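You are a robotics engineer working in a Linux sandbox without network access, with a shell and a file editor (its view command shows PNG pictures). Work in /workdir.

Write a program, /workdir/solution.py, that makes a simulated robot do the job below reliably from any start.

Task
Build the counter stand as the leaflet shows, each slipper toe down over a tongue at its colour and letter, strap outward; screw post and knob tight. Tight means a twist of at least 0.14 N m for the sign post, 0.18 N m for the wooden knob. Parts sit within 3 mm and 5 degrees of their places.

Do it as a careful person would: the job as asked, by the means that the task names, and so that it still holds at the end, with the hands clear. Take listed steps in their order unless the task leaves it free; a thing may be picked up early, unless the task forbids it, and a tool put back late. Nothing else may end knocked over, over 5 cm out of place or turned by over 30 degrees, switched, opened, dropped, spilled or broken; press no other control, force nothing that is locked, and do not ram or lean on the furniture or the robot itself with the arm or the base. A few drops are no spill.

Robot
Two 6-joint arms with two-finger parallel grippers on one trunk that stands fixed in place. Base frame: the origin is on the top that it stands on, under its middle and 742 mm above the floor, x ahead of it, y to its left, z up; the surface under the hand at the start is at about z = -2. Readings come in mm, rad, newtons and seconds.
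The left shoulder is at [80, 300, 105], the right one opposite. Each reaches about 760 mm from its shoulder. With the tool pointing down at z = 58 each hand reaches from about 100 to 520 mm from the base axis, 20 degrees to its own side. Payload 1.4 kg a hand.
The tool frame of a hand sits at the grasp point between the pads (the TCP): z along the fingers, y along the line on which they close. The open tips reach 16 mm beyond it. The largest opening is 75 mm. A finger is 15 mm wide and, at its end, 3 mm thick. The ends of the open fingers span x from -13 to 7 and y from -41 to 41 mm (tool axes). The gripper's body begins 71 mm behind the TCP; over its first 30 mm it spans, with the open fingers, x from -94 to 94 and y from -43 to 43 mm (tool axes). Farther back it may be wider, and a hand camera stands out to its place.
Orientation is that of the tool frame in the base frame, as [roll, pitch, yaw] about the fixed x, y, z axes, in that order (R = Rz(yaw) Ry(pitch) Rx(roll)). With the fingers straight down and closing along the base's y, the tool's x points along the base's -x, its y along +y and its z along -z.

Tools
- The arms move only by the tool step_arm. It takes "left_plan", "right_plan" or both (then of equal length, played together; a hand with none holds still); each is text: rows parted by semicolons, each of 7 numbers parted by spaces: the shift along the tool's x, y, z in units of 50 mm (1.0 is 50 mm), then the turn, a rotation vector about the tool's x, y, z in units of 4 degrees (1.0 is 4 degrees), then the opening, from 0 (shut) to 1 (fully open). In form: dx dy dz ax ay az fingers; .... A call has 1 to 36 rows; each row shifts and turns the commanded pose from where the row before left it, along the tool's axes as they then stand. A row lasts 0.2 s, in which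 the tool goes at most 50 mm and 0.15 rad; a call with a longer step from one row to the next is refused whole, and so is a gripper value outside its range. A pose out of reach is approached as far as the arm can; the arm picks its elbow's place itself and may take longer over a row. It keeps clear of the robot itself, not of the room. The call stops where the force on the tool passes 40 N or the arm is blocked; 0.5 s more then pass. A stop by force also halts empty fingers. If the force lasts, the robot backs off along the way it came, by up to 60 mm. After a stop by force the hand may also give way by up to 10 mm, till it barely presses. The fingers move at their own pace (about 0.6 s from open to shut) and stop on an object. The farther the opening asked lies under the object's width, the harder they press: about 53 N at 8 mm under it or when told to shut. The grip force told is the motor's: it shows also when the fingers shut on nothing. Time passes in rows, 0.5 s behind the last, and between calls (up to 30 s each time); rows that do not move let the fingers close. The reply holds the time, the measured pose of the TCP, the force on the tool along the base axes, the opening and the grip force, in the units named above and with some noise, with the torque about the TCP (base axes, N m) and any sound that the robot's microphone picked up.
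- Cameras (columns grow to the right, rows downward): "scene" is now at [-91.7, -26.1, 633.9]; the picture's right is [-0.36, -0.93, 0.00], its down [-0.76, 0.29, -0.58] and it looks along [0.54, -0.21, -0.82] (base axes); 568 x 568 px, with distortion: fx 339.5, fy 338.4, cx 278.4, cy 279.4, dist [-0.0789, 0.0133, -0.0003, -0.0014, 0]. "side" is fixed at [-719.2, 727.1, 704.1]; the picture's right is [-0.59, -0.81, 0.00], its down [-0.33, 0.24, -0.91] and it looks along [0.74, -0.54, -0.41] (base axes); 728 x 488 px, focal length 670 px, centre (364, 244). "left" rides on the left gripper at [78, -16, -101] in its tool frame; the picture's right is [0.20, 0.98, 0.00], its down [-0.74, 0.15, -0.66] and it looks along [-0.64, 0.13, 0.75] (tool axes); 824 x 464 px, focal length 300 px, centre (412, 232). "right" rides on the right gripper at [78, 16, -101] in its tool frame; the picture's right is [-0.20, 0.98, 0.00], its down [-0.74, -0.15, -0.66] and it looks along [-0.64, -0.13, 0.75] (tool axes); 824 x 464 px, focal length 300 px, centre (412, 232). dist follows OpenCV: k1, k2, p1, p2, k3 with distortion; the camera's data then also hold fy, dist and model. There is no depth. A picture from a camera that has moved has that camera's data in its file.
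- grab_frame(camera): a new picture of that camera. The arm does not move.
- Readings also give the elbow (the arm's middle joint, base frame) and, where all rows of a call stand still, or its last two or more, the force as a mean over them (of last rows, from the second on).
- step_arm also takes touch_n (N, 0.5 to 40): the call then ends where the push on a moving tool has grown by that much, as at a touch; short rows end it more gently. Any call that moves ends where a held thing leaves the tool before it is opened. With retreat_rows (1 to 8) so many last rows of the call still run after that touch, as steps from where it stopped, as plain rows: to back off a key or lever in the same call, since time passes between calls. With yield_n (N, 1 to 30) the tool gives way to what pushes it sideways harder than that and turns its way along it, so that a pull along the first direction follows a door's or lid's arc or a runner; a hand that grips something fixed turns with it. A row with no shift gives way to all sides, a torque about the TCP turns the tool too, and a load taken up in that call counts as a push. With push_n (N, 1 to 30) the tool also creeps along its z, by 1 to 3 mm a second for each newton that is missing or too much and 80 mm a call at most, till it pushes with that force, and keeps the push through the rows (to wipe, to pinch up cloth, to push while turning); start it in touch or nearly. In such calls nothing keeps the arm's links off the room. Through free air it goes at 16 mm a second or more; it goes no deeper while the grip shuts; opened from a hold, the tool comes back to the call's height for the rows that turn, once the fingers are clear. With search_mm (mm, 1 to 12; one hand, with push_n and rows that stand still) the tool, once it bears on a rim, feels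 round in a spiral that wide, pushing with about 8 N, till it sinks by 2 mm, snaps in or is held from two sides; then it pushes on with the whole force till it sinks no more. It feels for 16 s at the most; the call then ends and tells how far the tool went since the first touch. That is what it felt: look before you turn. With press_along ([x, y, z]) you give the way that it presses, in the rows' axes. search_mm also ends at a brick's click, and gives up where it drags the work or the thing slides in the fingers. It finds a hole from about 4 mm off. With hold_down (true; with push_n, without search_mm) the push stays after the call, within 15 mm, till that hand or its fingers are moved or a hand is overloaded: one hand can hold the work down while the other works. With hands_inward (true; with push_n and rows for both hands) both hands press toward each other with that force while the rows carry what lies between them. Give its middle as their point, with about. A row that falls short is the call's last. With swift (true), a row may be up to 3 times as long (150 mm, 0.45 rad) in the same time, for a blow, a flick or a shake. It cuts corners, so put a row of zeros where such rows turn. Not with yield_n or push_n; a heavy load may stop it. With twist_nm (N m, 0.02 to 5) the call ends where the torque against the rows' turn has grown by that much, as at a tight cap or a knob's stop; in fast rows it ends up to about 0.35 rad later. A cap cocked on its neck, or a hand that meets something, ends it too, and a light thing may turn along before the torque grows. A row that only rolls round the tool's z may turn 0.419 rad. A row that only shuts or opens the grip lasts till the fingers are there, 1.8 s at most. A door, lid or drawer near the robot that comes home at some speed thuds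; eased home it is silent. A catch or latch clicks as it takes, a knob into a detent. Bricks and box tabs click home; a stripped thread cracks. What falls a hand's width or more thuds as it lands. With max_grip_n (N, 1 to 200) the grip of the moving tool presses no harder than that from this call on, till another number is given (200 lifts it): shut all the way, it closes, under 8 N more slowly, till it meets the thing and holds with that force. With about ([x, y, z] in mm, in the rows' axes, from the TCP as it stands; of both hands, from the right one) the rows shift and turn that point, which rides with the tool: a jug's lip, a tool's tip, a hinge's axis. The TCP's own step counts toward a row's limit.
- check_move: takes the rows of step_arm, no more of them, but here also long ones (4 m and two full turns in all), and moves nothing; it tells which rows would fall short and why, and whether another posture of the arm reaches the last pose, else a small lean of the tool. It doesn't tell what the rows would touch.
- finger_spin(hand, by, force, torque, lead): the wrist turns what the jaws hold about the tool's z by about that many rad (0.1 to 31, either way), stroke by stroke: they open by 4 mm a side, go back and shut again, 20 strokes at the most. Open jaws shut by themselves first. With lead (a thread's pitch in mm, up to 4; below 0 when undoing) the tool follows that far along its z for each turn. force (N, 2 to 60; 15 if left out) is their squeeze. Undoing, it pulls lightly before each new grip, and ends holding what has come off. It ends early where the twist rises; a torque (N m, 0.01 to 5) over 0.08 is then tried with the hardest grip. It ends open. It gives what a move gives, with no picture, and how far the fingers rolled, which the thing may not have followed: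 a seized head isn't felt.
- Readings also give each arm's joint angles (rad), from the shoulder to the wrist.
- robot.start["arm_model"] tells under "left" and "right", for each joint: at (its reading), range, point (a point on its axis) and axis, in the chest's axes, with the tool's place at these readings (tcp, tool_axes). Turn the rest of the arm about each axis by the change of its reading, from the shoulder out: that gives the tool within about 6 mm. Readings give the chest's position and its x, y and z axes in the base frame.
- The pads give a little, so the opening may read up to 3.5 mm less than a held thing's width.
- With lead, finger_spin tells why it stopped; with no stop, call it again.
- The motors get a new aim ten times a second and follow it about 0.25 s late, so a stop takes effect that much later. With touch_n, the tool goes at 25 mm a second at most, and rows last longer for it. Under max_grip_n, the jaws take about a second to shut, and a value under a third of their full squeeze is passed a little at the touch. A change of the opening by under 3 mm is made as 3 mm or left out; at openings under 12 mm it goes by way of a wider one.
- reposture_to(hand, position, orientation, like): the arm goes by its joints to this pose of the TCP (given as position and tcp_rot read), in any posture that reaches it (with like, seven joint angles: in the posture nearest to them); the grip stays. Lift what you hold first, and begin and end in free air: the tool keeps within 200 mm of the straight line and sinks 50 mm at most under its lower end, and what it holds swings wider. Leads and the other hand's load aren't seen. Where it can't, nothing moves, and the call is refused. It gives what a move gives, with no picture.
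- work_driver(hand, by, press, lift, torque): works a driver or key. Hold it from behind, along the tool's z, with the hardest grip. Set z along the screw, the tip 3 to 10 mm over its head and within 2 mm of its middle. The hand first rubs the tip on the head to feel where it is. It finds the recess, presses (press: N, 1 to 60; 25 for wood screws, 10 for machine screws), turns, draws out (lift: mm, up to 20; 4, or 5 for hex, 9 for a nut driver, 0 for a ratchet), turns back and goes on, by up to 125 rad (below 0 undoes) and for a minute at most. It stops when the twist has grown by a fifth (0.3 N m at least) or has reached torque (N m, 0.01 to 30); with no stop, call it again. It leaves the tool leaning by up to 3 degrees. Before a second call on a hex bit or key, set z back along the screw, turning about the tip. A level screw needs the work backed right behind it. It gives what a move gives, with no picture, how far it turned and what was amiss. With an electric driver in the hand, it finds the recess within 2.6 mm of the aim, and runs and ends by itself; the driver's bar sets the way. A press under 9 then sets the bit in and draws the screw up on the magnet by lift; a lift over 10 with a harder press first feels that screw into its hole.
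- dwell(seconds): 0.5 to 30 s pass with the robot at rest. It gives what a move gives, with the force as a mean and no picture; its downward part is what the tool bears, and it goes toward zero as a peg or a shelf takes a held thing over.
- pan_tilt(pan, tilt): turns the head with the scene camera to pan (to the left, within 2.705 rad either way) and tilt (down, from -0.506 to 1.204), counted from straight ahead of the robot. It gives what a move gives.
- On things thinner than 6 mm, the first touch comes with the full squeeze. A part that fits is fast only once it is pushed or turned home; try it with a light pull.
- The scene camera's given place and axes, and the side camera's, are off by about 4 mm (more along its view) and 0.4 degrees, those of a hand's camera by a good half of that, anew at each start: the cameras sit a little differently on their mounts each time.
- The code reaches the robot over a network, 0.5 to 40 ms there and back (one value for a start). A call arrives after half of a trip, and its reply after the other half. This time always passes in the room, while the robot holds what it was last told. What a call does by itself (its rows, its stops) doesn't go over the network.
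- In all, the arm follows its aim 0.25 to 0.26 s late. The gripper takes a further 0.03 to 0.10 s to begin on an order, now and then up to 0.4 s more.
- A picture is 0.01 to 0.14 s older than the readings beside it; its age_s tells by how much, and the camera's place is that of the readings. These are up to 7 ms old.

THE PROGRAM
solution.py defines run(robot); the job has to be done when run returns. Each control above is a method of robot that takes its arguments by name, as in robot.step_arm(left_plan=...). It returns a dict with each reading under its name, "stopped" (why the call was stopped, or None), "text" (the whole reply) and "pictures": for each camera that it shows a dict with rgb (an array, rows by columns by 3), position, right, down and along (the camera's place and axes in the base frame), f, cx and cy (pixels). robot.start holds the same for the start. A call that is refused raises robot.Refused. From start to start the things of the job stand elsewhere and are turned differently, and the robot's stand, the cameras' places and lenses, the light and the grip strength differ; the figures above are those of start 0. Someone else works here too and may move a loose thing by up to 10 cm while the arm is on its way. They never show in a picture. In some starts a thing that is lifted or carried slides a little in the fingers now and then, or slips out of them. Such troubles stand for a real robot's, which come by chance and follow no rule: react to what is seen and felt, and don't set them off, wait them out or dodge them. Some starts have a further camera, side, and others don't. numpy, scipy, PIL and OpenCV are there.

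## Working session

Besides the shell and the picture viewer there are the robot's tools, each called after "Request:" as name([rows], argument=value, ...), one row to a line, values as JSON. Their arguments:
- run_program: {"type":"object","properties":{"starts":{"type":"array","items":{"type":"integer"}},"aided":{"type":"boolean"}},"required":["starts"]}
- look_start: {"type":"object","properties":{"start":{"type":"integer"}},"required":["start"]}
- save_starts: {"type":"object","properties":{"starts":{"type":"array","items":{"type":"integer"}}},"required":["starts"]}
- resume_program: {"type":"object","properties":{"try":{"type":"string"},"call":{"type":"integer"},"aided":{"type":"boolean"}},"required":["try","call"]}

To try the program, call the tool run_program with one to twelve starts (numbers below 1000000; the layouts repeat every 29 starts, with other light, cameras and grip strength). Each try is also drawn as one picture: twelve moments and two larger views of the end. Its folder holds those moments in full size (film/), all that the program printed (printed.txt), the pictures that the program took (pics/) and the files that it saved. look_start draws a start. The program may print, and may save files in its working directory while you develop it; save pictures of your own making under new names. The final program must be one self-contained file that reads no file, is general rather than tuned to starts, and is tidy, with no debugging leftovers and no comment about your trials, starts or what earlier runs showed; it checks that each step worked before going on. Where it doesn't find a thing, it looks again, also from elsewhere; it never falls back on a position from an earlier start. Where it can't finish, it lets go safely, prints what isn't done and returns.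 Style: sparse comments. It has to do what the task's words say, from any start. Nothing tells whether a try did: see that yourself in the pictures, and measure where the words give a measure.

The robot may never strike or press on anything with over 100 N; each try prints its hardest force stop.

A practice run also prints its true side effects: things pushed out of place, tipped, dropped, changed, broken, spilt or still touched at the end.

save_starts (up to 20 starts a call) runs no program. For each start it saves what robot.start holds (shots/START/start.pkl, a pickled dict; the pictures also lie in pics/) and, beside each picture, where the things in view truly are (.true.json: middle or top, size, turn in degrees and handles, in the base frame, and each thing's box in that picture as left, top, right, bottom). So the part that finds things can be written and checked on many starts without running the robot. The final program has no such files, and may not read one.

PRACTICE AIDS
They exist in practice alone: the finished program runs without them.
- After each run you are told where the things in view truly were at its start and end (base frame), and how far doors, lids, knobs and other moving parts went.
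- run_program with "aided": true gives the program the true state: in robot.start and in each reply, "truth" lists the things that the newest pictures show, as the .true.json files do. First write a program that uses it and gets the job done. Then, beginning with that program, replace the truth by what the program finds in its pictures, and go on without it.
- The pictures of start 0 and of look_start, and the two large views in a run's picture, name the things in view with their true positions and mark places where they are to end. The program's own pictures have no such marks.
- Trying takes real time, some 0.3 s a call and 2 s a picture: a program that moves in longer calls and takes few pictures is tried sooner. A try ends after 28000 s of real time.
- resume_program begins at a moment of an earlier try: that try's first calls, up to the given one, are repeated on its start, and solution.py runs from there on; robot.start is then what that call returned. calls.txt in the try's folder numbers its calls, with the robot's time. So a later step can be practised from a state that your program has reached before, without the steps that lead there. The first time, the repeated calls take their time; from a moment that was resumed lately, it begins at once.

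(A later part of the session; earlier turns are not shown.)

```bash
cd /workdir/dev; cat job.py
```

```text
# The leaflet's steps.

class Job(Carrier):
    def __init__(self, rig):
        super().__init__(rig)
        self.tongues, self.slippers = {}, {}

    def stand(self, k=0, r=0.0, z=0.0, turn=0.0):
        return self.rig.cal.base() @ pose(rz((60 * k + turn) * DEG), polar(60 * k * DEG) * r + z * UP)

    def hover(self, thing, goals, lo, hi, target=None):
        """Hold the thing over one of the goals with both cameras on it; lo and hi bound the part of it that matters."""
        for attempt in range(4):
            goal, way = self.bring(thing, goals)
            arm, backdrops = thing.hand, len(self.rig.backdrops)
            low = goal.T @ inv(thing.grip)
            q = arm.chain.ik(np.array([shifted(low, goal.rise * UP), low, backed(low, way, 50)]))[0]
            self.travel(arm, q[0])
            self.watch(arm, at(thing.place, corners(lo, hi)), [thing.name, target and target.name], q)
            if target:
                self.rig.loosen(target, np.multiply(target.play[0], [0.6, 0.6, 0.1, 0.6, 0.4, 0.4]), target.play[1])
            self.check_held(thing, beside=target)
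            if attempt < 2 and len(self.rig.backdrops) > backdrops:
                continue
            if self.place_costs(arm, thing, inv(thing.grip)[None], np.array([thing.width]), [goal], 2)[0][0, 0] < 20:
                return goal, way
        raise Trouble("the %s keeps shifting in the fingers" % thing.name)

    def move(self, thing, poses, pace):
        thing.hand.trace([T @ inv(thing.grip) for T in poses], pace)

    def mount(self, thing, T):
        """Measure where a part has come to rest on the stand."""
        thing.T, thing.mounted, thing.lost = T, True, False
        self.rig.loosen(thing, *thing.play)
        if not self.rig.observe(self.rig.arms, thing)[0] and not self.measure(thing, *thing.play):
            thing.mounted, thing.lost, thing.home = False, True, None
            raise Trouble("the %s did not stay in its place" % thing.name)
        note("MOUNTED", thing.name, untwist(inv(T) @ thing.T) * [1, 1, 1, 57, 57, 57])

    def set_tongue(self, k):
        goals = [self.goal(self.stand(k, SLOT_R, -17, turn), 38) for turn in (90, -90)]
        rack = self.rig.things["rack"]
        if k not in self.tongues or self.tongues[k] in rack.seats:
            self.tongues[k] = min(rack.seats, key=lambda tongue: self.pick_costs(tongue, goals)[0].min())
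        if not self.tongues[k].mounted:
            self.insert(self.tongues[k], goals)
        self.rig.free_slots.remove(k)

    def insert(self, tongue, goals):
        goal, way = self.hover(tongue, goals, [-18, 0, -18], [18, 0, 50])
        arm, tongue.home = tongue.hand, shifted(goal.T, -5 * UP)
        for attempt in range(10):
            mouth = shifted(goal.T, 17 * UP)
            self.move(tongue, [shifted(mouth, 9 * UP)], 5)
            arm.learn()
            self.check_held(tongue, STEADY)
            self.slot_in(tongue, shifted(goal.T, 17 * UP), attempt)
            note("slot", attempt, offset(tongue, mouth))
            if offset(tongue, mouth)[2] < -6:
                self.move(tongue, [shifted(mouth, -22 * UP)], 3)
                if offset(tongue, mouth)[2] < -13:
                    break
        else:
            raise Trouble("the %s does not go into its slot" % tongue.name)
        self.release(tongue, way)
        self.mount(tongue, shifted(goal.T, -5 * UP))

    def feel(self, thing, way, sides, attempt, within):
        """Lead the thing by way(side, size), a list of poses with the force to bear at each, as far as there is room."""
        arm = thing.hand
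        space = arm.space(hand_balls(arm.gap))

        def fits(stages):
            q, room = arm.chain.ik(np.array([T for T, _ in stages]) @ inv(thing.grip))
            return room.min() > 0 and space.clearance(q, 10).min() > 4

        for size in (1, 0.6, 0.25, 0):
            options = [way(side, size) for side in sides if not size or fits(way(side, size))]
            if options:
                poses, forces = zip(*options[attempt % len(options)])
                note("feel", size, len(options))
                self.move(thing, [shifted(poses[0], 4 * UP)], 7)
                trim = arm.settle(poses[0] @ inv(thing.grip), within, thing.grip[:3, 3], 4)
                return arm.trace([T @ inv(thing.grip) for T in poses[1:]], 2.2, forces[1:], thing.grip[:3, 3], trim)

    def slot_in(self, tongue, mouth, attempt):
        """Drag one corner across the slot till it drops in, slide it to the slot's end and set the tongue upright."""
        def way(side, size):
            u, v = side
            corner = pose(p=[18 * u, 2 * v, 0])
            return [(mouth @ pose(p=[x * u, y * v, z]) @ corner @ pose(ry(tilt * u * size * DEG) @ rx(-lean * v * size * DEG)) @ inv(corner),
                     mouth[:3, :3] @ np.multiply(force, [u * size, v * size, -1]))
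                    for x, y, z, tilt, lean, *force in ((-5, -2.3, 4, 8, 10, 0, 0, 0), (-5, -2.3, 0, 8, 10, 0, 0, 0), (-5, -2.3, -1, 8, 10, 0, 0, 1),
                                                        (-4, 0, -2, 8, 8, 0, 2, 1), (0, 0, -4, 8, 0, 2, 0.5, 1), (0, 0, -5, 0, 0, 1.5, 0, 1.5),
                                                        (0, 0, -11, 0, 0, 0, 0, 1.5))]

        self.feel(tongue, way, ((1, 1), (-1, -1), (1, -1), (-1, 1)), attempt, 2)

    def set_slipper(self, k):
        colour, foot = PLACES[k]
        if k not in self.slippers:
            pair = [t for t in self.rig.things.values() if isinstance(t, Slipper) and t.colour == colour]
            for slipper, side in zip(sorted(pair, key=lambda t: t.rightness), "LR"):
                self.slippers[PLACES.index((colour, side))] = slipper
                slipper.rightness = 99 if side == "R" else -99
                slipper.wear(side)
        if not self.slippers[k].mounted:
            self.hang(self.slippers[k], k)
        self.rig.fixed["sagged slipper %d" % k] = self.slippers[k].solids(self.hanging(k, 0, 10, 6) @ pose(p=[0, -82, -20.5]))

    def hanging(self, k, height, sideways=0.0, outward=0.0):
        """The axes of a slipper over tongue k, at its toe; left to itself it leans outward and toward its little toe."""
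        lean = rx(sideways * DEG * (1 if PLACES[k][1] == "R" else -1)) @ ry(outward * DEG)
        return self.stand(k, SLOT_R, height) @ pose(lean @ axes([1, 0, 0], -UP))

    def hang(self, slipper, k):
        tongue = self.tongues[k]
        goals = [self.goal(self.hanging(k, early) @ pose(p=[0, -82, -20]), 114 - early, early / 10) for early in (0, 15, 30, 45, 57)]
        goal, way = self.hover(slipper, goals, [-25, 20, 10], [25, 125, 25], tongue)
        arm = slipper.hand
        if slipper.width > 30 and arm.gap < 0.8 * slipper.width:
            arm.grip(5.5)

        def over(height, gap, *lean):
            tip = at(tongue.T, [0, 0, 122]) - self.stand(k, SLOT_R, 100)[:3, 3]
            toe = shifted(self.hanging(k, height, *lean), tip * np.clip(height / 70, 0, 1))
            return toe @ pose(p=-at(slipper.strain, [0, 82, gap]))

        slipper.home = over(0, 20.5)
        for attempt in range(5):
            self.move(slipper, [over(110, 25)], 4)
            arm.learn()
            self.check_held(slipper, STEADY, tongue)
            self.move(slipper, [over(103, 25 + attempt), over(91, 25 + attempt), over(83, 18.5 - attempt), over(58, 19.5)], 2.5)
            miss = offset(slipper, over(58, 19.5))
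            note("threading", miss, arm.force)
            self.check_held(slipper, STEADY, tongue)
            miss = at(inv(over(58, 19.5)), at(slipper.place, [0, 57, 20])) - [0, 57, 20]
            note("threaded", miss)
            if miss[1] > -8 and abs(miss[2]) < 7:
                break
            arm.line(shifted(arm.T, (50 + miss[1]) * UP), 5)
        else:
            raise Trouble("the %s does not go over its tongue" % slipper.name)
        height = 114 - goal.rise
        self.move(slipper, [over((58 + height) / 2, 20), over(height + 1, 20.5, 2.5)], 4)
        note("lowered", offset(slipper, over(0, 20.5)), arm.force)
        self.release(slipper, way)
        self.mount(slipper, over(0, 20.5))

    def seat(self, thing, goal, top, depth, target=None):
        """Tip the hole in the thing's underside onto the pin that ends top above the goal, then set the thing upright."""
        def way(side, size):
            tip, D = shifted(goal.T, top * UP + polar(2.4 * attempt) * np.clip(0.5 * (attempt - 1), 0, 2.2)), rz(side * DEG)
            size = size * (1 if target else 0.35)
            return [(tip @ pose(D @ ry(tilt * size * DEG) @ D.T, D @ [x * size, 0, z]), tip[:3, :3] @ D @ [-pull * size, 0, -push])
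                    for x, z, tilt, pull, push in ((1.5, 3, 8, 0, 0), (1.5, -1, 8, 0, 0), (1.5, -2, 8, 0, 0.5), (0, -2, 8, 1.3, 0.5),
                                                   (0, -3, 0, 0.6, 1), (0, -6, 0, 0, 0.5))]

        for attempt in range(12):
            self.move(thing, [shifted(goal.T, (top + 8) * UP)], 4)
            thing.hand.learn()
            self.check_held(thing, STEADY, target)
            self.feel(thing, way, (0, 180, 90, 270), attempt, 0.8)
            note("seat", attempt, offset(thing, goal.T) - top * UP, thing.hand.force)
            if offset(thing, goal.T)[2] < top - depth + 0.5:
                self.check_held(thing, STEADY, target)
                note("seated?", offset(thing, goal.T) - top * UP)
                if offset(thing, goal.T)[2] < top - depth and np.hypot(*offset(thing, goal.T)[:2]) < 1.2 * depth:
                    return
        raise Trouble("the %s does not go onto its pin" % thing.name)

    def arc(self, arm, thing, A, G, gap, widest=True):
        """The widest or the nearest range of turns about the axis of A through which the arm can carry the grasp G."""
        angles = np.arange(-360, 361, 6) * DEG
        turns = np.tile(np.eye(4), (len(angles), 1, 1))
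        turns[:, :3, :3] = spin(2, angles)
        q, room = arm.chain.ik(A @ turns @ G)
        ok = room > (0.12 if widest else 0.03)
        if ok.any():
            ok[ok] = arm.space(hand_balls(gap, 9), [thing.name], True).clearance(q[ok], 14) > (12 if widest else 9)
        runs, count = ndimage.label(ok)
        spans = [angles[runs == k + 1] for k in range(count)]
        span = max(spans, key=lambda a: len(a) if widest else -np.abs(a).min(), default=[0.0])
        return span[-1], span[0]

    def swing(self, arm, A, G, to, pace=0.135, **options):
        """Carry the grasp round the axis of A to that angle; tells why it stopped, and the angle reached."""
        def angle():
            return arm.turned + wrap(heading((inv(A) @ arm.T @ inv(G))[:3, 0]) - arm.turned)

        start = angle()
        stop = arm.through([A @ pose(rz(start + (to - start) * s)) @ G for s in eased(abs(to - start), pace, 5 if options else 2)], **options)
        arm.turned = (start + to) / 2
        arm.turned = angle()
        return stop, arm.turned

    def make_room(self, arm, A, G, hi, lo):
        self.give_way(arm, arm.chain.ik(np.array([A @ pose(rz(a)) @ G for a in np.linspace(hi, lo, 12)]))[0], 30)

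    def goals(self, thing):
        if isinstance(thing, Sign):
            return [self.goal(self.stand(z=192, turn=a), 76, 0 if a % 180 == 0 else 1.5) for a in range(0, 360, 30)]
        z = 6 if isinstance(thing, Post) else 248
        return [self.goal(self.stand(z=z, turn=a), 22, twist=70 * DEG) for a in range(0, 360, 15)]

    def start_thread(self, thing, depth, target=None):
        """Set the thing on its threaded pin, which enters it by depth, and turn it till it holds."""
        goal, way = self.hover(thing, self.goals(thing), [-13, -13, -110 if target else -20], [13, 13, 28 if target else 60], target)
        arm = thing.hand
        for _ in range(4):
            self.seat(thing, goal, depth, 0.55 * depth, target)
            A, G = shifted(goal.T, -2 * UP), inv(thing.grip)
            lo = max(self.arc(arm, thing, shifted(goal.T, z * UP), G, thing.width + 12, False)[1] for z in (0, 8))
            self.make_room(arm, A, G, 0, lo)
            arm.turned, thing.mounted = 0, True
            self.swing(arm, A, G, lo, 0.1)
            before = offset(thing, goal.T)[2]
            arm.line(shifted(arm.T, 6.5 * UP), 2)
            thing.mounted = offset(thing, goal.T)[2] - before < 3
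            note("thread", lo / DEG, before, offset(thing, goal.T)[2] - before, arm.force)
            if thing.mounted:
                arm.anchor()
                arm.let_go()
                arm.jaws(thing.width + 18)
                thing.T = shifted(goal.T, -0.5 * UP)
                self.rig.cal.shake_base(1)
                self.swing(arm, goal.T, G, 0)
                return self.withdraw(arm, way)
            self.swing(arm, shifted(goal.T, (depth + 4) * UP), G, 0, 0.1)
        raise Trouble("the thread of the %s does not catch" % thing.name)

    def wrench(self, thing, A, height):
        """The arm and grasp with the longest stroke round the thing, that stroke, and the angle and way to come in at.
        A deep grasp is preferred, since it bears more torque."""
        options, width = [], thing.widths[0]
        for arm, depth, (G, _, _) in product(self.rig.arms, (9, 4), fan([0, 0, height], [0, 1, 0], -UP, thing.swings, width)):
            G = G @ pose(p=depth * UP)
            hi, lo = self.arc(arm, thing, A, G, width + 18)
            angles = np.linspace(hi, lo, 9)
            cost, ways = price(arm, thing, np.array([A @ pose(rz(a)) @ G for a in angles]), np.full(9, width + 8), 0)
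            options.append((cost.min() / 20 + (lo - hi) * (0.55 + depth / 20), arm, G, hi, lo, angles[cost.argmin()], ways[cost.argmin()]))
        best = min(options, key=lambda option: option[0])
        if best[0] > -20 * DEG:
            raise Trouble("no room to turn the %s" % thing.name)
        return best[1:]

    def screw(self, thing, home, height, torque):
        """Run the thing down in quick strokes, tighten it slowly, and try whether it then stands the torque."""
        rig, gap = self.rig, thing.widths[0] + 18
        start = at(inv(self.stand()), thing.T[:3, 3])[2]
        arm, G, hi, lo, entry, way = self.wrench(thing, self.stand(z=home + 1), height)
        note("SCREW", arm.name, G[:3, 2], G[2, 0], hi / DEG, lo / DEG, entry / DEG, start)
        A = self.stand(z=start)
        self.make_room(arm, A, G, hi, lo)
        arm.opening, arm.turned = gap, entry
        self.approach(arm, A @ pose(rz(entry)) @ G, way)
        rig.loosen(thing, *thing.play)
        rig.observe([arm], thing)
        arm.line(self.stand(z=start) @ pose(rz(entry)) @ G, 10)

        def stroke(length, pace, limit):
            self.swing(arm, A, G, hi)
            arm.learn()
            arm.grip(200, 2)
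            if abs(arm.gap - thing.widths[0]) > 6:
                raise Trouble("the fingers miss the %s" % thing.name)
            stop, reached = self.swing(arm, A, G, max(hi - length, lo), pace, twist_nm=limit)
            note("stroke", turns, limit, stop and stop[:17], (hi - reached) / DEG, arm.gap, arm.torque, arm.force)
            arm.jaws(gap)
            return "torque" in (stop or ""), hi - reached

        turns, tight = 0.0, False
        while not tight and turns < 10:
            A = self.stand(z=max(home, start - 1.25 * turns))
            stopped, angle = stroke(np.pi, 0.135, torque + 0.03)
            turns += max(angle, 1) / (2 * np.pi)
            if stopped:
                for limit in (torque + 0.14, torque + 0.14, torque + 0.05):
                    stopped, angle = stroke(30 * DEG, 0.03, limit)
                tight = stopped and angle < 12 * DEG
        self.swing(arm, A, G, entry)
        self.withdraw(arm, way)
        rig.cal.shake_base(2)
        self.mount(thing, self.stand(z=home))
        if not tight or at(inv(self.stand()), thing.T[:3, 3])[2] > home + 2.5:
            raise Trouble("the %s does not get tight" % thing.name)

    def thread_sign(self, sign, post):
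        goal, way = self.hover(sign, self.goals(sign), [-40, -10, -110], [40, 10, 50], post)
        sign.home = shifted(goal.T, -2 * UP)
        self.seat(sign, goal, 59, 3.5, post)
        for _ in range(8):
            z = offset(sign, goal.T)[2]
            note("sign down", offset(sign, goal.T), sign.hand.force)
            if z < 2:
                break
            rocking = [goal.T @ pose(rot(polar(a) * 1.5 * DEG * (a < 6)), max(z - 3.5 * a, -2) * UP) for a in np.arange(1, 5) * np.pi / 2]
            self.move(sign, rocking, 3)
        self.release(sign, way)
        self.mount(sign, shifted(goal.T, -2 * UP))

    def skew(self, sign):
        return wrap(2 * heading((inv(self.stand()) @ sign.T)[:3, 0])) / 2

    def align_sign(self, sign):
        """Turn the sign to a degree short of its place, since tightening the knob takes it along a little."""
        rig, slack = self.rig, 0.0
        for _ in range(8):
            off = self.skew(sign) - DEG
            note("sign off", off / DEG, slack / DEG)
            if abs(off) < 1.5 * DEG:
                return
            off += np.sign(off) * slack
            for share in (1, 0.5, 0.25):
                stages = [sign.T @ pose(rz(-off * share * s)) for s in (0, 0.5, 1)]
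                prices = [[price(arm, sign, T @ sign.grasps, sign.widths, 0) for T in stages] for arm in rig.arms]
                total = np.array([sum(cost for cost, _ in p) for p in prices]) + sign.costs + np.where(sign.widths > 30, np.inf, 0)
                if np.isfinite(total.min()):
                    break
            else:
                break
            k, g = np.unravel_index(total.argmin(), total.shape)
            arm, G = rig.arms[k], sign.grasps[g]
            arm.opening = opening(20)
            self.approach(arm, sign.T @ G, prices[k][0][1][g])
            rig.observe([arm], sign)
            A = sign.T
            if self.close_on(arm, A @ G, prices[k][0][1][g], 20, sign):
                arm.turned = 0
                sign.T = A @ pose(rz(self.swing(arm, A, G, -off * share, 0.06)[1]))
                arm.jaws(opening(20))
                self.withdraw(arm, prices[k][2][1][g])
            self.mount(sign, sign.T)
            slack = np.clip(abs(off * share) - apart(A, sign.T)[1], 0, 4 * DEG)
        raise Trouble("the sign is not square to its place")

    def move_aside(self, thing):
        for _ in range(4):
            if thing.hand:
                self.put_down(thing, self.goals(thing))
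            self.make_sure(thing)
            if self.prospect(thing, thing.T, [thing.costs] * 2) < MAKESHIFT + 5:
                return
            self.take(thing, self.goals(thing))

    def clear_way(self):
        """Move the sign and the knob now if the slippers on the stand would keep the hands from them."""
        for thing in (self.rig.things[name] for name in ("sign", "knob")):
            self.attempt(self.move_aside, (thing,))
            if thing.hand:
                self.put_down(thing)

    def set_post(self):
        post = self.rig.things["post"]
        if not post.mounted:
            self.start_thread(post, 6)
        self.screw(post, 0, 174, 0.14)

    def set_sign(self):
        sign = self.rig.things["sign"]
        if not sign.mounted:
            self.thread_sign(sign, self.rig.things["post"])
        self.align_sign(sign)

    def set_knob(self):
        knob, sign = self.rig.things["knob"], self.rig.things["sign"]
        if not knob.mounted:
            self.start_thread(knob, 3, sign)
        for _ in range(3):
            self.screw(knob, 240, 21, 0.18)
            self.mount(sign, sign.T)
            if abs(self.skew(sign)) < 3.2 * DEG:
                return
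            self.align_sign(sign)
        raise Trouble("the sign turns with the knob")

    def steps(self):
        yield "looking over the table", self.survey, ()
        for k in sorted(range(6), key=lambda k: -self.stand(k, SLOT_R)[0, 3]):
            yield "the tongue at %s %s" % PLACES[k], self.set_tongue, (k,)
        yield "making room round the stand", self.clear_way, ()
        for k in sorted(range(6), key=lambda k: ((k // 2 + 1) % 3, -self.stand(k, SLOT_R)[0, 3])):
            yield "the slipper at %s %s" % PLACES[k], self.set_slipper, (k,)
        yield "the post", self.set_post, ()
        yield "the sign", self.set_sign, ()
        yield "the knob", self.set_knob, ()

    def recover(self):
        """Free the hands, and see where a part that has left them has got to."""
        for arm in self.rig.arms:
            if arm.held and arm.held.mounted:
                arm.let_go()
            for _ in range(2):
                if arm.space().clearance(arm.q)[0] < 4:
                    if not arm.held:
                        arm.jaws(max(arm.opening, arm.gap + 10))
                    self.withdraw(arm, int(bool(arm.held)))
        for thing in self.loose():
            if thing.lost and thing.source is not None:
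                last, source, thing.source = thing.T, thing.source, None
                if thing.home is not None and np.hypot(*(last - thing.home)[:2, 3]) < 15:
                    with suppress(Trouble):
                        self.mount(thing, thing.home)
                elif np.hypot(*(last - source)[:2, 3]) < 15 and not thing.fallen:
                    thing.T, thing.lost = source, False
                    thing.lost = not self.measure(thing, [2, 2, 1, 1.5, 1.5, 3])
                if thing.lost:
                    thing.fallen = True
                    thing.T = pose(p=[*at(last, thing.middle)[:2], self.level(thing, last[:3, 3]) + 20]) @ pose(thing.rests[-1][:3, :3]) @ pose(p=-thing.middle)

    def attempt(self, step, arguments):
        for k in range(6):
            try:
                if k:
                    self.recover()
                for arm in self.rig.arms:
                    if k in (2, 4) and arm.held:
                        self.put_down(arm.held)
                return step(*arguments)
            except (Trouble, self.rig.robot.Refused) as trouble:
                note("TROUBLE", trouble)
                reason = str(trouble)
        return reason

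    def clear_hands(self):
        with suppress(Trouble, self.rig.robot.Refused):
            self.recover()
        for arm in sorted(self.rig.arms, key=lambda arm: not arm.held):
            with suppress(Trouble, self.rig.robot.Refused):
                if arm.held:
                    self.put_down(arm.held)
                arm.park()


def run(robot):
    job, reason = Job(Rig(robot)), None
    for name, step, arguments in job.steps():
        reason = reason or job.attempt(step, arguments)
        if reason:
            print("Not done:", name)
    job.clear_hands()
    print("Stopped: " + reason if reason else "The stand is built.")
```

```bash
cd /workdir/dev; cat scout.py; sed -n 25,60p /workdir/runs/035_start73/log.txt | cut -c1-200
```

```text
# Finding the things: roughly with the head's camera, then closely with a hand's.

class Scout:
    def __init__(self, rig):
        self.rig = rig

    def scene(self, pan, tilt=0.85):
        rig = self.rig
        rig.call("pan_tilt", pan=float(pan), tilt=float(tilt))
        pic = rig.robot.grab_frame(camera="scene")["pictures"]["scene"]
        view = View(pic)
        view.T = rig.head @ view.told
        view.arm, view.balls = None, tuple(map(np.concatenate, zip(*(arm.balls() for arm in rig.arms))))
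        rig.record(view, pic, None)  # DEV
        return view

    def level(self, thing, p):
        rig, rack = self.rig, self.rig.things["rack"]
        on_rack = not rack.seats and rack.T is not None and (np.abs(at(inv(rack.T), p)[:2]) < [25, 115]).all()
        return rig.floor + BASE_H * (np.hypot(*at(inv(rig.cal.base()), p)[:2]) < BASE_R) + 22 * (on_rack and thing is not rack)

    def evidence(self, view, thing):
        """For each pixel, how much it speaks for or against the thing; other things and the robot tell nothing."""
        rig, known = self.rig, view.hidden.astype(np.uint8)
        others = [t for t in rig.things.values() if t.T is not None and not t.lost and t is not thing]
        hulls = [at(t.place, P) for t in others if t not in thing.seats for _, P in t.pieces[:3]]
        hulls += [at(rig.cal.base(), patch(k, 94, 118, 24, 5)[0]) for k in range(6) if thing.colour in (PLACES[k][0], "wood")]
        for C in (at(inv(view.T), P) for P in hulls):
            view.hide(C, 2, known)
        C, radii = at(inv(view.T), view.balls[0]), view.balls[1]
        for uv, c, r in zip(view.pixels(C), C, radii):
            if c[2] > 60 and np.abs(uv).max() < 2000:
                cv2.circle(known, uv.astype(int).tolist(), int(view.f[0] * r / c[2]), 1, -1)
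        spots = view.on_level(np.mgrid[0:view.w:8, 0:view.h:8].T, rig.floor + 20)
        near = np.min([np.linalg.norm(spots - arm.chain.foot, axis=1) for arm in rig.arms], 0) < 800 + 1.6 * thing.points[:, 2].max()
        near = 1 if thing.hand else cv2.resize(near.reshape(-(-view.h // 8), -1).astype(np.float32), (view.w, view.h))
        return np.where(known, 0, 2 * view.map(thing.colour) * near - 1).astype(np.float32)

    def seek(self, thing, view, around=None):
        """The best fit of the thing anywhere in the picture, or within around of its last place; None if it isn't there."""
        evidence, tried, fits = self.evidence(view, thing), [], []
        if around:
            uv = view.project(at(thing.T, thing.middle) + corners([-1] * 3, [1] * 3) * (around + np.ptp(thing.points, axis=0).max() / 2))
            (u0, v0), (u1, v1) = np.clip([uv.min(0), uv.max(0)], 0, 9999).astype(int)
            window, evidence = evidence[v0:v1, u0:u1], np.minimum(evidence, 0)
            evidence[v0:v1, u0:u1] = window
        taken = [at(t.T, t.middle) for t in self.loose() if t.colour == thing.colour and t.rough and not t.lost and t is not thing]
        spread = [8, 8, 6, 10, 10, 8] if thing.fallen else [6, 6, 1, 0.1, 0.1, 8]
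        for _, T in guesses(view, thing, evidence, thing.rests if thing.fallen else thing.rests[:1], lambda p: self.level(thing, p)):
            middle = at(T, thing.middle)
            if around and np.linalg.norm(middle - at(thing.T, thing.middle)) > around or any(np.linalg.norm(middle - p) < 55 for p in taken):
                continue
            if around and thing.seats and apart(T, thing.T)[1] > np.pi / 2:
                continue
            if len(tried) < (12 if thing.fallen else 4) and all(far > 20 or turn > 0.6 for far, turn in (apart(T, S) for S in tried)):
                tried.append(T)
                fit = self.rig.fit(thing, view, T, variance(spread, thing.level_axes(T)), 8 if view.arm else 3)
                fit.value = agreement(view, thing, fit.T, evidence)[0] * fit.share
                fits.append(fit)
        note("  seek", thing.name, *("%.2f/%.2f" % (f.value, f.share) for f in fits))
        return max((fit for fit in fits if fit.share > 0.55 and fit.value > 0.18), key=lambda fit: fit.value, default=None)

    def put(self, thing, T):
        thing.T, thing.lost = T, False
        for tongue, seat in thing.seats.items():
            tongue.T, tongue.lost = T @ seat, False
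        if isinstance(thing, Post) and not thing.fallen:
            self.rig.fixed["block"] = [drum(T, 36, -14, 0)]

    def locate(self, thing, views, around=None):
        fits = [(fit, view) for view in views for fit in [self.seek(thing, view, around)] if fit]
        if fits:
            fit, view = max(fits, key=lambda f: f[0].value)
            self.put(thing, fit.T)
            thing.rough = not view.arm or fit.value < 0.4 or np.linalg.norm(at(fit.T, thing.middle) - view.T[:3, 3]) > 430
            if not thing.rough:
                self.study(thing, view)
        return bool(fits)

    def study(self, thing, view):
        """What only shows from close by: a slipper's foot, the lean of each tongue, the top of a fallen sign."""
        rig = self.rig
        if isinstance(thing, Slipper) and not thing.fallen:
            fits = {}
            for foot in "RL":
                thing.wear(foot)
                fits[foot] = rig.fit(thing, view, thing.T, variance([3, 3, 1.5, 0.3, 0.3, 3]))
            thing.rightness += fits["R"].sharp - fits["L"].sharp
            thing.wear("R" if thing.rightness > 0 else "L")
            thing.T = rig.fit(thing, view, thing.T, variance([3, 3, 0.5, 0.1, 0.1, 3])).T
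            note("foot", thing.name, fits["R"].sharp, fits["L"].sharp, thing.T[:3, 3], view.T[:3, 3] - thing.T[:3, 3])
        for tongue, seat in thing.seats.items():
            upright = thing.T @ pose(p=[0, 40 * np.floor(seat[1, 3] / 40) + 20, 5])
            fits = [rig.fit(tongue, view, upright @ pose(rx(lean * DEG), [0, 0.15 * lean, 0]), variance([0.5, 1.2, 0.3, 0.7, 0.2, 0.3]), 4)
                    for lean in (-3, 0, 3)]
            tongue.T = max(fits, key=lambda fit: fit.met).T
            note("lean", tongue.name, *(fit.share for fit in fits), untwist(inv(upright) @ tongue.T) * [1, 1, 1, 57, 57, 57])
        if thing.seats:
            thing.fill({tongue: inv(thing.T) @ tongue.T for tongue in thing.seats})
        if isinstance(thing, Sign) and thing.fallen:
            eye = at(inv(thing.T), view.T[:3, 3])
            P = np.mgrid[-38:39:2, 0:1, 28:40:2].reshape(3, -1).T + [0, 10 * np.sign(eye[1]), 0]
            poses = [thing.T, thing.T @ pose(ry(np.pi), 50 * UP)]
            pink = [sample(view.hsv[..., 1], view.project(at(T, P))[None]).mean() for T in poses]
            thing.T, thing.rough = poses[np.argmin(pink)], abs(unit(eye)[1]) < 0.35 or np.ptp(pink) < 0.02
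            note("sign text", *pink)

    def views_of(self, thing, count=4, near=210, facing=None):
        """Pictures of the thing from a free hand, each from another side."""
        rig, used, steep = self.rig, [], 0.92 if isinstance(thing, Slipper) and not thing.mounted else 0.7
        points, middle = at(thing.T, corners(thing.points.min(0), thing.points.max(0))), at(thing.T, thing.middle)
        inner, names = at(thing.T, thing.points[::len(thing.points) // 24 + 1]), [t.name for t in (thing, *thing.seats)]
        for _ in range(count):
            options = []
            for arm in (arm for arm in rig.arms if not arm.held):
                q, C = (a[:400] for a in arm.viewpoints(points, near, 400, 22, 85, count=20000))
                clear = arm.space(alone=not arm.other.held).clearance(q, 32) > 31 if len(q) else []
                q, eyes = q[clear], C[clear, :3, 3]
                far = np.linalg.norm(middle - eyes, axis=1)
                rays = (middle - eyes) / far[:, None]
                cost = far / 150 + np.abs(rays[:, 2] + steep) * 3 + travel(q, arm.q) / 1500
                cost += [4 * (1 - rig.visible(eye, inner, arm.other.balls(), names, thing.colour).mean()) for eye in eyes]
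                cost += sum(3 * np.maximum(rays @ ray, 0) ** 4 for ray in used) + (0 if facing is None else 4 * np.abs(rays @ facing))
                options.append((cost.min(initial=99), arm, q, cost))
            for _, arm, q, cost in sorted(options, key=lambda o: o[0]):
                if len(q):
                    self.give_way(arm, q[cost.argmin()], 45)
                if arm.take_best(q, cost, 30):
                    view = arm.look()
                    rig.sight_base(view)
                    view.T = arm.camera()
                    used.append(unit(middle - view.T[:3, 3]))
                    yield view
                    break

    def give_way(self, arm, postures, gap):
        if not arm.other.held and ball_gaps(*arm.balls(postures), *arm.other.balls()).min() < gap:
            arm.other.park(postures)

    def loose(self):
        rack = self.rig.things["rack"]
        return [t for t in self.rig.things.values() if not (t.mounted or t.hand or t in rack.seats or isinstance(t, Leaflet))]

    def inspect(self, thing, around=130):
        for view in self.views_of(thing, 3, facing=thing.T[:3, 1] if thing.seats else None):
            for other in self.loose():
                if other.rough and other is not thing and isinstance(other, (Sign, Post, Knob)) and not other.lost:
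                    if view.arm.frames(at(other.T, other.points)):
                        self.locate(other, [view], 40)
            leaflet = self.rig.things["leaflet"]
            if leaflet.rough and np.linalg.norm(leaflet.T[:3, 3] - view.T[:3, 3]) < 450:
                fit = self.rig.fit(leaflet, view, leaflet.T, variance([6, 6, 0.5, 0.1, 0.3, 1.5]), 10)
                note("leaflet", fit.met, fit.share, fit.x)
                if fit.met > 80 and fit.share > 0.5:
                    leaflet.T, leaflet.rough = fit.T, False
            if self.locate(thing, [view], around) and not thing.rough:
                if thing.fallen:
                    self.measure(thing, [4, 4, 4, 6, 6, 6], pose(p=thing.middle), [view])
                return True
        thing.rough = thing.lost
        return False

    def measure(self, thing, spread, pivot=np.eye(4), views=(), count=1):
        """Settle the pose of a thing at rest by pictures from several sides."""
        self.rig.loosen(thing, spread, pivot)
        seen = sum(self.rig.sight(thing, view).ok for view in views)
        for view in self.views_of(thing, count + 2, 170):
            seen += self.rig.sight(thing, view).ok
            if seen >= count + len(views):
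                break
        return seen > 0

    def overview(self):
        """Pictures of the whole table, with the free arms swung out of the way."""
        arms = [arm for arm in self.rig.arms if not arm.held]
        for arm in arms:
            arm.park()
            arm.follow([arm.q, np.array([-2.4 * arm.chain.side, 0.45, 0.75, 1.45, 0, 0])])
        views = [self.scene(pan) for pan in (0.8, 0, -0.8)]
        for arm in arms:
            arm.follow([arm.q, arm.parked()])
        return views

    def glance(self, thing):
        """See with the head's camera whether something has been moved, and if so look at it closely."""
        view = self.scene(np.clip(heading(thing.T[:3, 3] + self.rig.cal.base()[:3, 3]), -0.8, 0.8))
        moved = []
        for other in self.loose():
            fit = not other.lost and not other.fallen and self.seek(other, view, 140)
            if fit and fit.value > 0.3:
                middle = at(fit.T, other.middle)
                if min(np.linalg.norm(middle - p) for p in [at(other.T, other.middle), *other.glimpses]) > 30:
                    stay = self.seek(other, view, 22)
                    if stay and stay.value > 0.75 * fit.value:
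                        continue
                    note("MOVED", other.name, fit.T[:3, 3] - other.T[:3, 3])
                    other.glimpses.append(middle)
                    self.put(other, fit.T)
                    other.rough = True
                    moved.append(other)
        for other in moved:
            self.make_sure(other)
        return bool(moved)

    def find(self, thing):
        """Look where it was last known, then over the whole table with the head, then all over it with the hands."""
        last, thing.lost = thing.T, True
        thing.fallen = self.rig.table is not None and not isinstance(thing, Rack)
        if last is not None and (self.inspect(thing, 250) or self.locate(thing, self.overview()) and self.inspect(thing)):
            return
        spots = np.array([[x, y, self.rig.floor] for x in (100, 400) for y in (-540, -320, -100, 100, 320, 540)])
        first = [0, 700 * np.sign(self.rig.cal.base()[1, 3]), 0] if last is None else last[:3, 3]
        for spot in sorted(spots, key=lambda p: np.linalg.norm(p - first)):
            thing.T, thing.lost = pose(p=spot) @ thing.rests[-1], True
            if self.locate(thing, list(self.views_of(thing, 1, 360))) and self.inspect(thing):
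                return
        thing.T, thing.lost = last, True
        raise Trouble("the %s is nowhere to be seen" % thing.name)

    def survey(self):
        rig = self.rig
        for arm in rig.arms:
            arm.fold()
        views = self.overview()
        if not self.find_stand(views) and not self.find_stand([self.scene(pan, 0.7) for pan in (0.3, -0.3)]):
            raise Trouble("the base is nowhere to be seen")
        for thing in self.loose():
            thing.lost = not self.locate(thing, views)
        ends = np.vstack([at(T, corners(-half, half)) for group in rig.solids().values() for T, half, _ in group])
        rig.fixed["bounds"] = [box(pose(p=[ends[:, 0].max() + 150, 0, 400]), [100, 1200, 600])]
        for s in (1, -1):
            edge = max((s * ends[:, 1]).max(), 350)
            rig.fixed["bounds"] += [box(pose(p=[400, s * (edge + far), 0]), [800, 300, high]) for far, high in ((470, 120), (700, 900))]
        for arm in rig.arms[::-1]:
            arm.other.park()
            for gap in (75, 0):
                arm.jaws(gap)
                arm.fit_mount()
            before = rig.cal.base()
            rig.calibrate(arm, 6)
            change = rig.cal.base() @ inv(before)
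            rig.head = change @ rig.head
            for thing in self.loose() + [rig.things["leaflet"]]:
                if thing.T is not None:
                    self.put(thing, change @ thing.T)
        for thing in self.loose():
            self.make_sure(thing)
        feet = [at(t.T, t.points) for t in self.loose()] + [at(rig.cal.base(), ring(BASE_R, 0, 12)[0]), corners([20, -345, 0], [100, 345, 0])]
        rig.table = ConvexHull(np.vstack(feet)[:, :2]).equations

    def make_sure(self, thing):
        if thing.lost or thing.rough and not self.inspect(thing):
            self.find(thing)

    def find_stand(self, views):
        rig, plane, turns = self.rig, pose(p=[400, 0, BASE_H - 3]), np.arange(0, 360, 6) * DEG
        _, T, view = max(((*seek_base(view, plane, 400, turns, 4), view) for view in views), key=lambda f: f[0])
        fit = Fit(base_outline([]), view, T, variance([6, 6, 2, 0.3, 0.3, 4]), 3)
        if fit.share < 0.5:
            return False
        rig.cal.set_base(fit.T, [8, 8, 4, 0.03])
        value, T = max((seek_leaflet(view, rig.floor, rig.rng) for view in views), key=lambda f: f[0])
        note("stand", fit.share, "leaflet", value, T[:3, 3], heading(T[:3, 0]))
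        if value > 0.18:
            rig.things["leaflet"].T, rig.things["leaflet"].rough = T, True
        return True
  31.3   seek orange slipper 2 0.70/0.91 0.49/0.68 0.16/0.37 0.14/0.31
  31.3   seek orange slipper 2
  31.3   seek sign 0.80/0.94 0.80/0.94 0.14/0.33 0.14/0.33
  31.3   seek sign 0.86/0.98 0.86/0.98 0.13/0.33 0.13/0.33
  31.3   seek sign 0.84/0.95 0.84/0.95 0.14/0.32 0.14/0.32
  31.3   seek post 0.71/0.94 0.14/0.48
  31.3   seek post 0.63/0.94
  31.3   seek post 0.79/0.96
  31.3   seek knob 0.66/0.93 0.21/0.45
  31.3   seek knob 0.65/0.88
  31.3   seek knob 0.72/0.87
  36.9   pic 20 right looking over the table
  36.9 right mount 0.99 [1.8 0.7 -5.0 0.0 0.0 -0.0 -0.2]
  38.2   pic 22 right looking over the table
  38.2 right mount 1.00 [-0.64 -0.15 0.87 0.00 -0.00 -0.00 -0.14]
  45.7   pic 25 right looking over the table
  45.7   base right False 72 0.26 [2.3 0.6 -2.0 -0.6 1.6 0.1 0.2] 0.80
  47.5   pic 28 right looking over the table
  47.5   base right False 71 0.27 [1.7 0.1 -3.1 -0.7 1.9 0.0 0.2] 0.80
  54.4   pic 31 right looking over the table
  54.4   base right False 51 0.18 [0.06 0.45 0.79 0.42 -0.12 0.10 -0.28] 0.80
  57.2   pic 34 right looking over the table
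  57.2   base right False 49 0.18 [1.1 -0.3 -0.8 -0.5 0.1 -0.5 0.0] 0.80
  58.5   pic 37 right looking over the table
  58.5   base right False 15 0.05 [-0.06 -0.05 -0.09 0.04 0.02 -0.02 0.01] 0.80
  60.5   pic 40 right looking over the table
  60.5   base right False 101 0.45 [4.2 3.4 2.0 -0.6 0.5 0.9 0.1] 0.80
  62.3   pic 43 right looking over the table
  62.3   base right False 47 0.16 [0.41 -0.01 -0.96 0.02 0.59 -0.04 0.46] 0.80
  63.8   pic 46 right looking over the table
  63.8   base right False 54 0.20 [0.03 0.00 0.11 0.02 -0.04 -0.06 0.05] 0.80
  65.6   pic 49 right looking over the table
  65.6   base right False 94 0.35 [0.5 -0.5 2.7 0.8 0.5 0.4 -0.2] 0.80
  67.5   pic 52 right looking over the table
  67.5   base right False 45 0.16 [0.60 0.08 -0.71 -0.40 0.25 0.10 0.28] 0.80
  67.5 CHECKPOINT 52 
```

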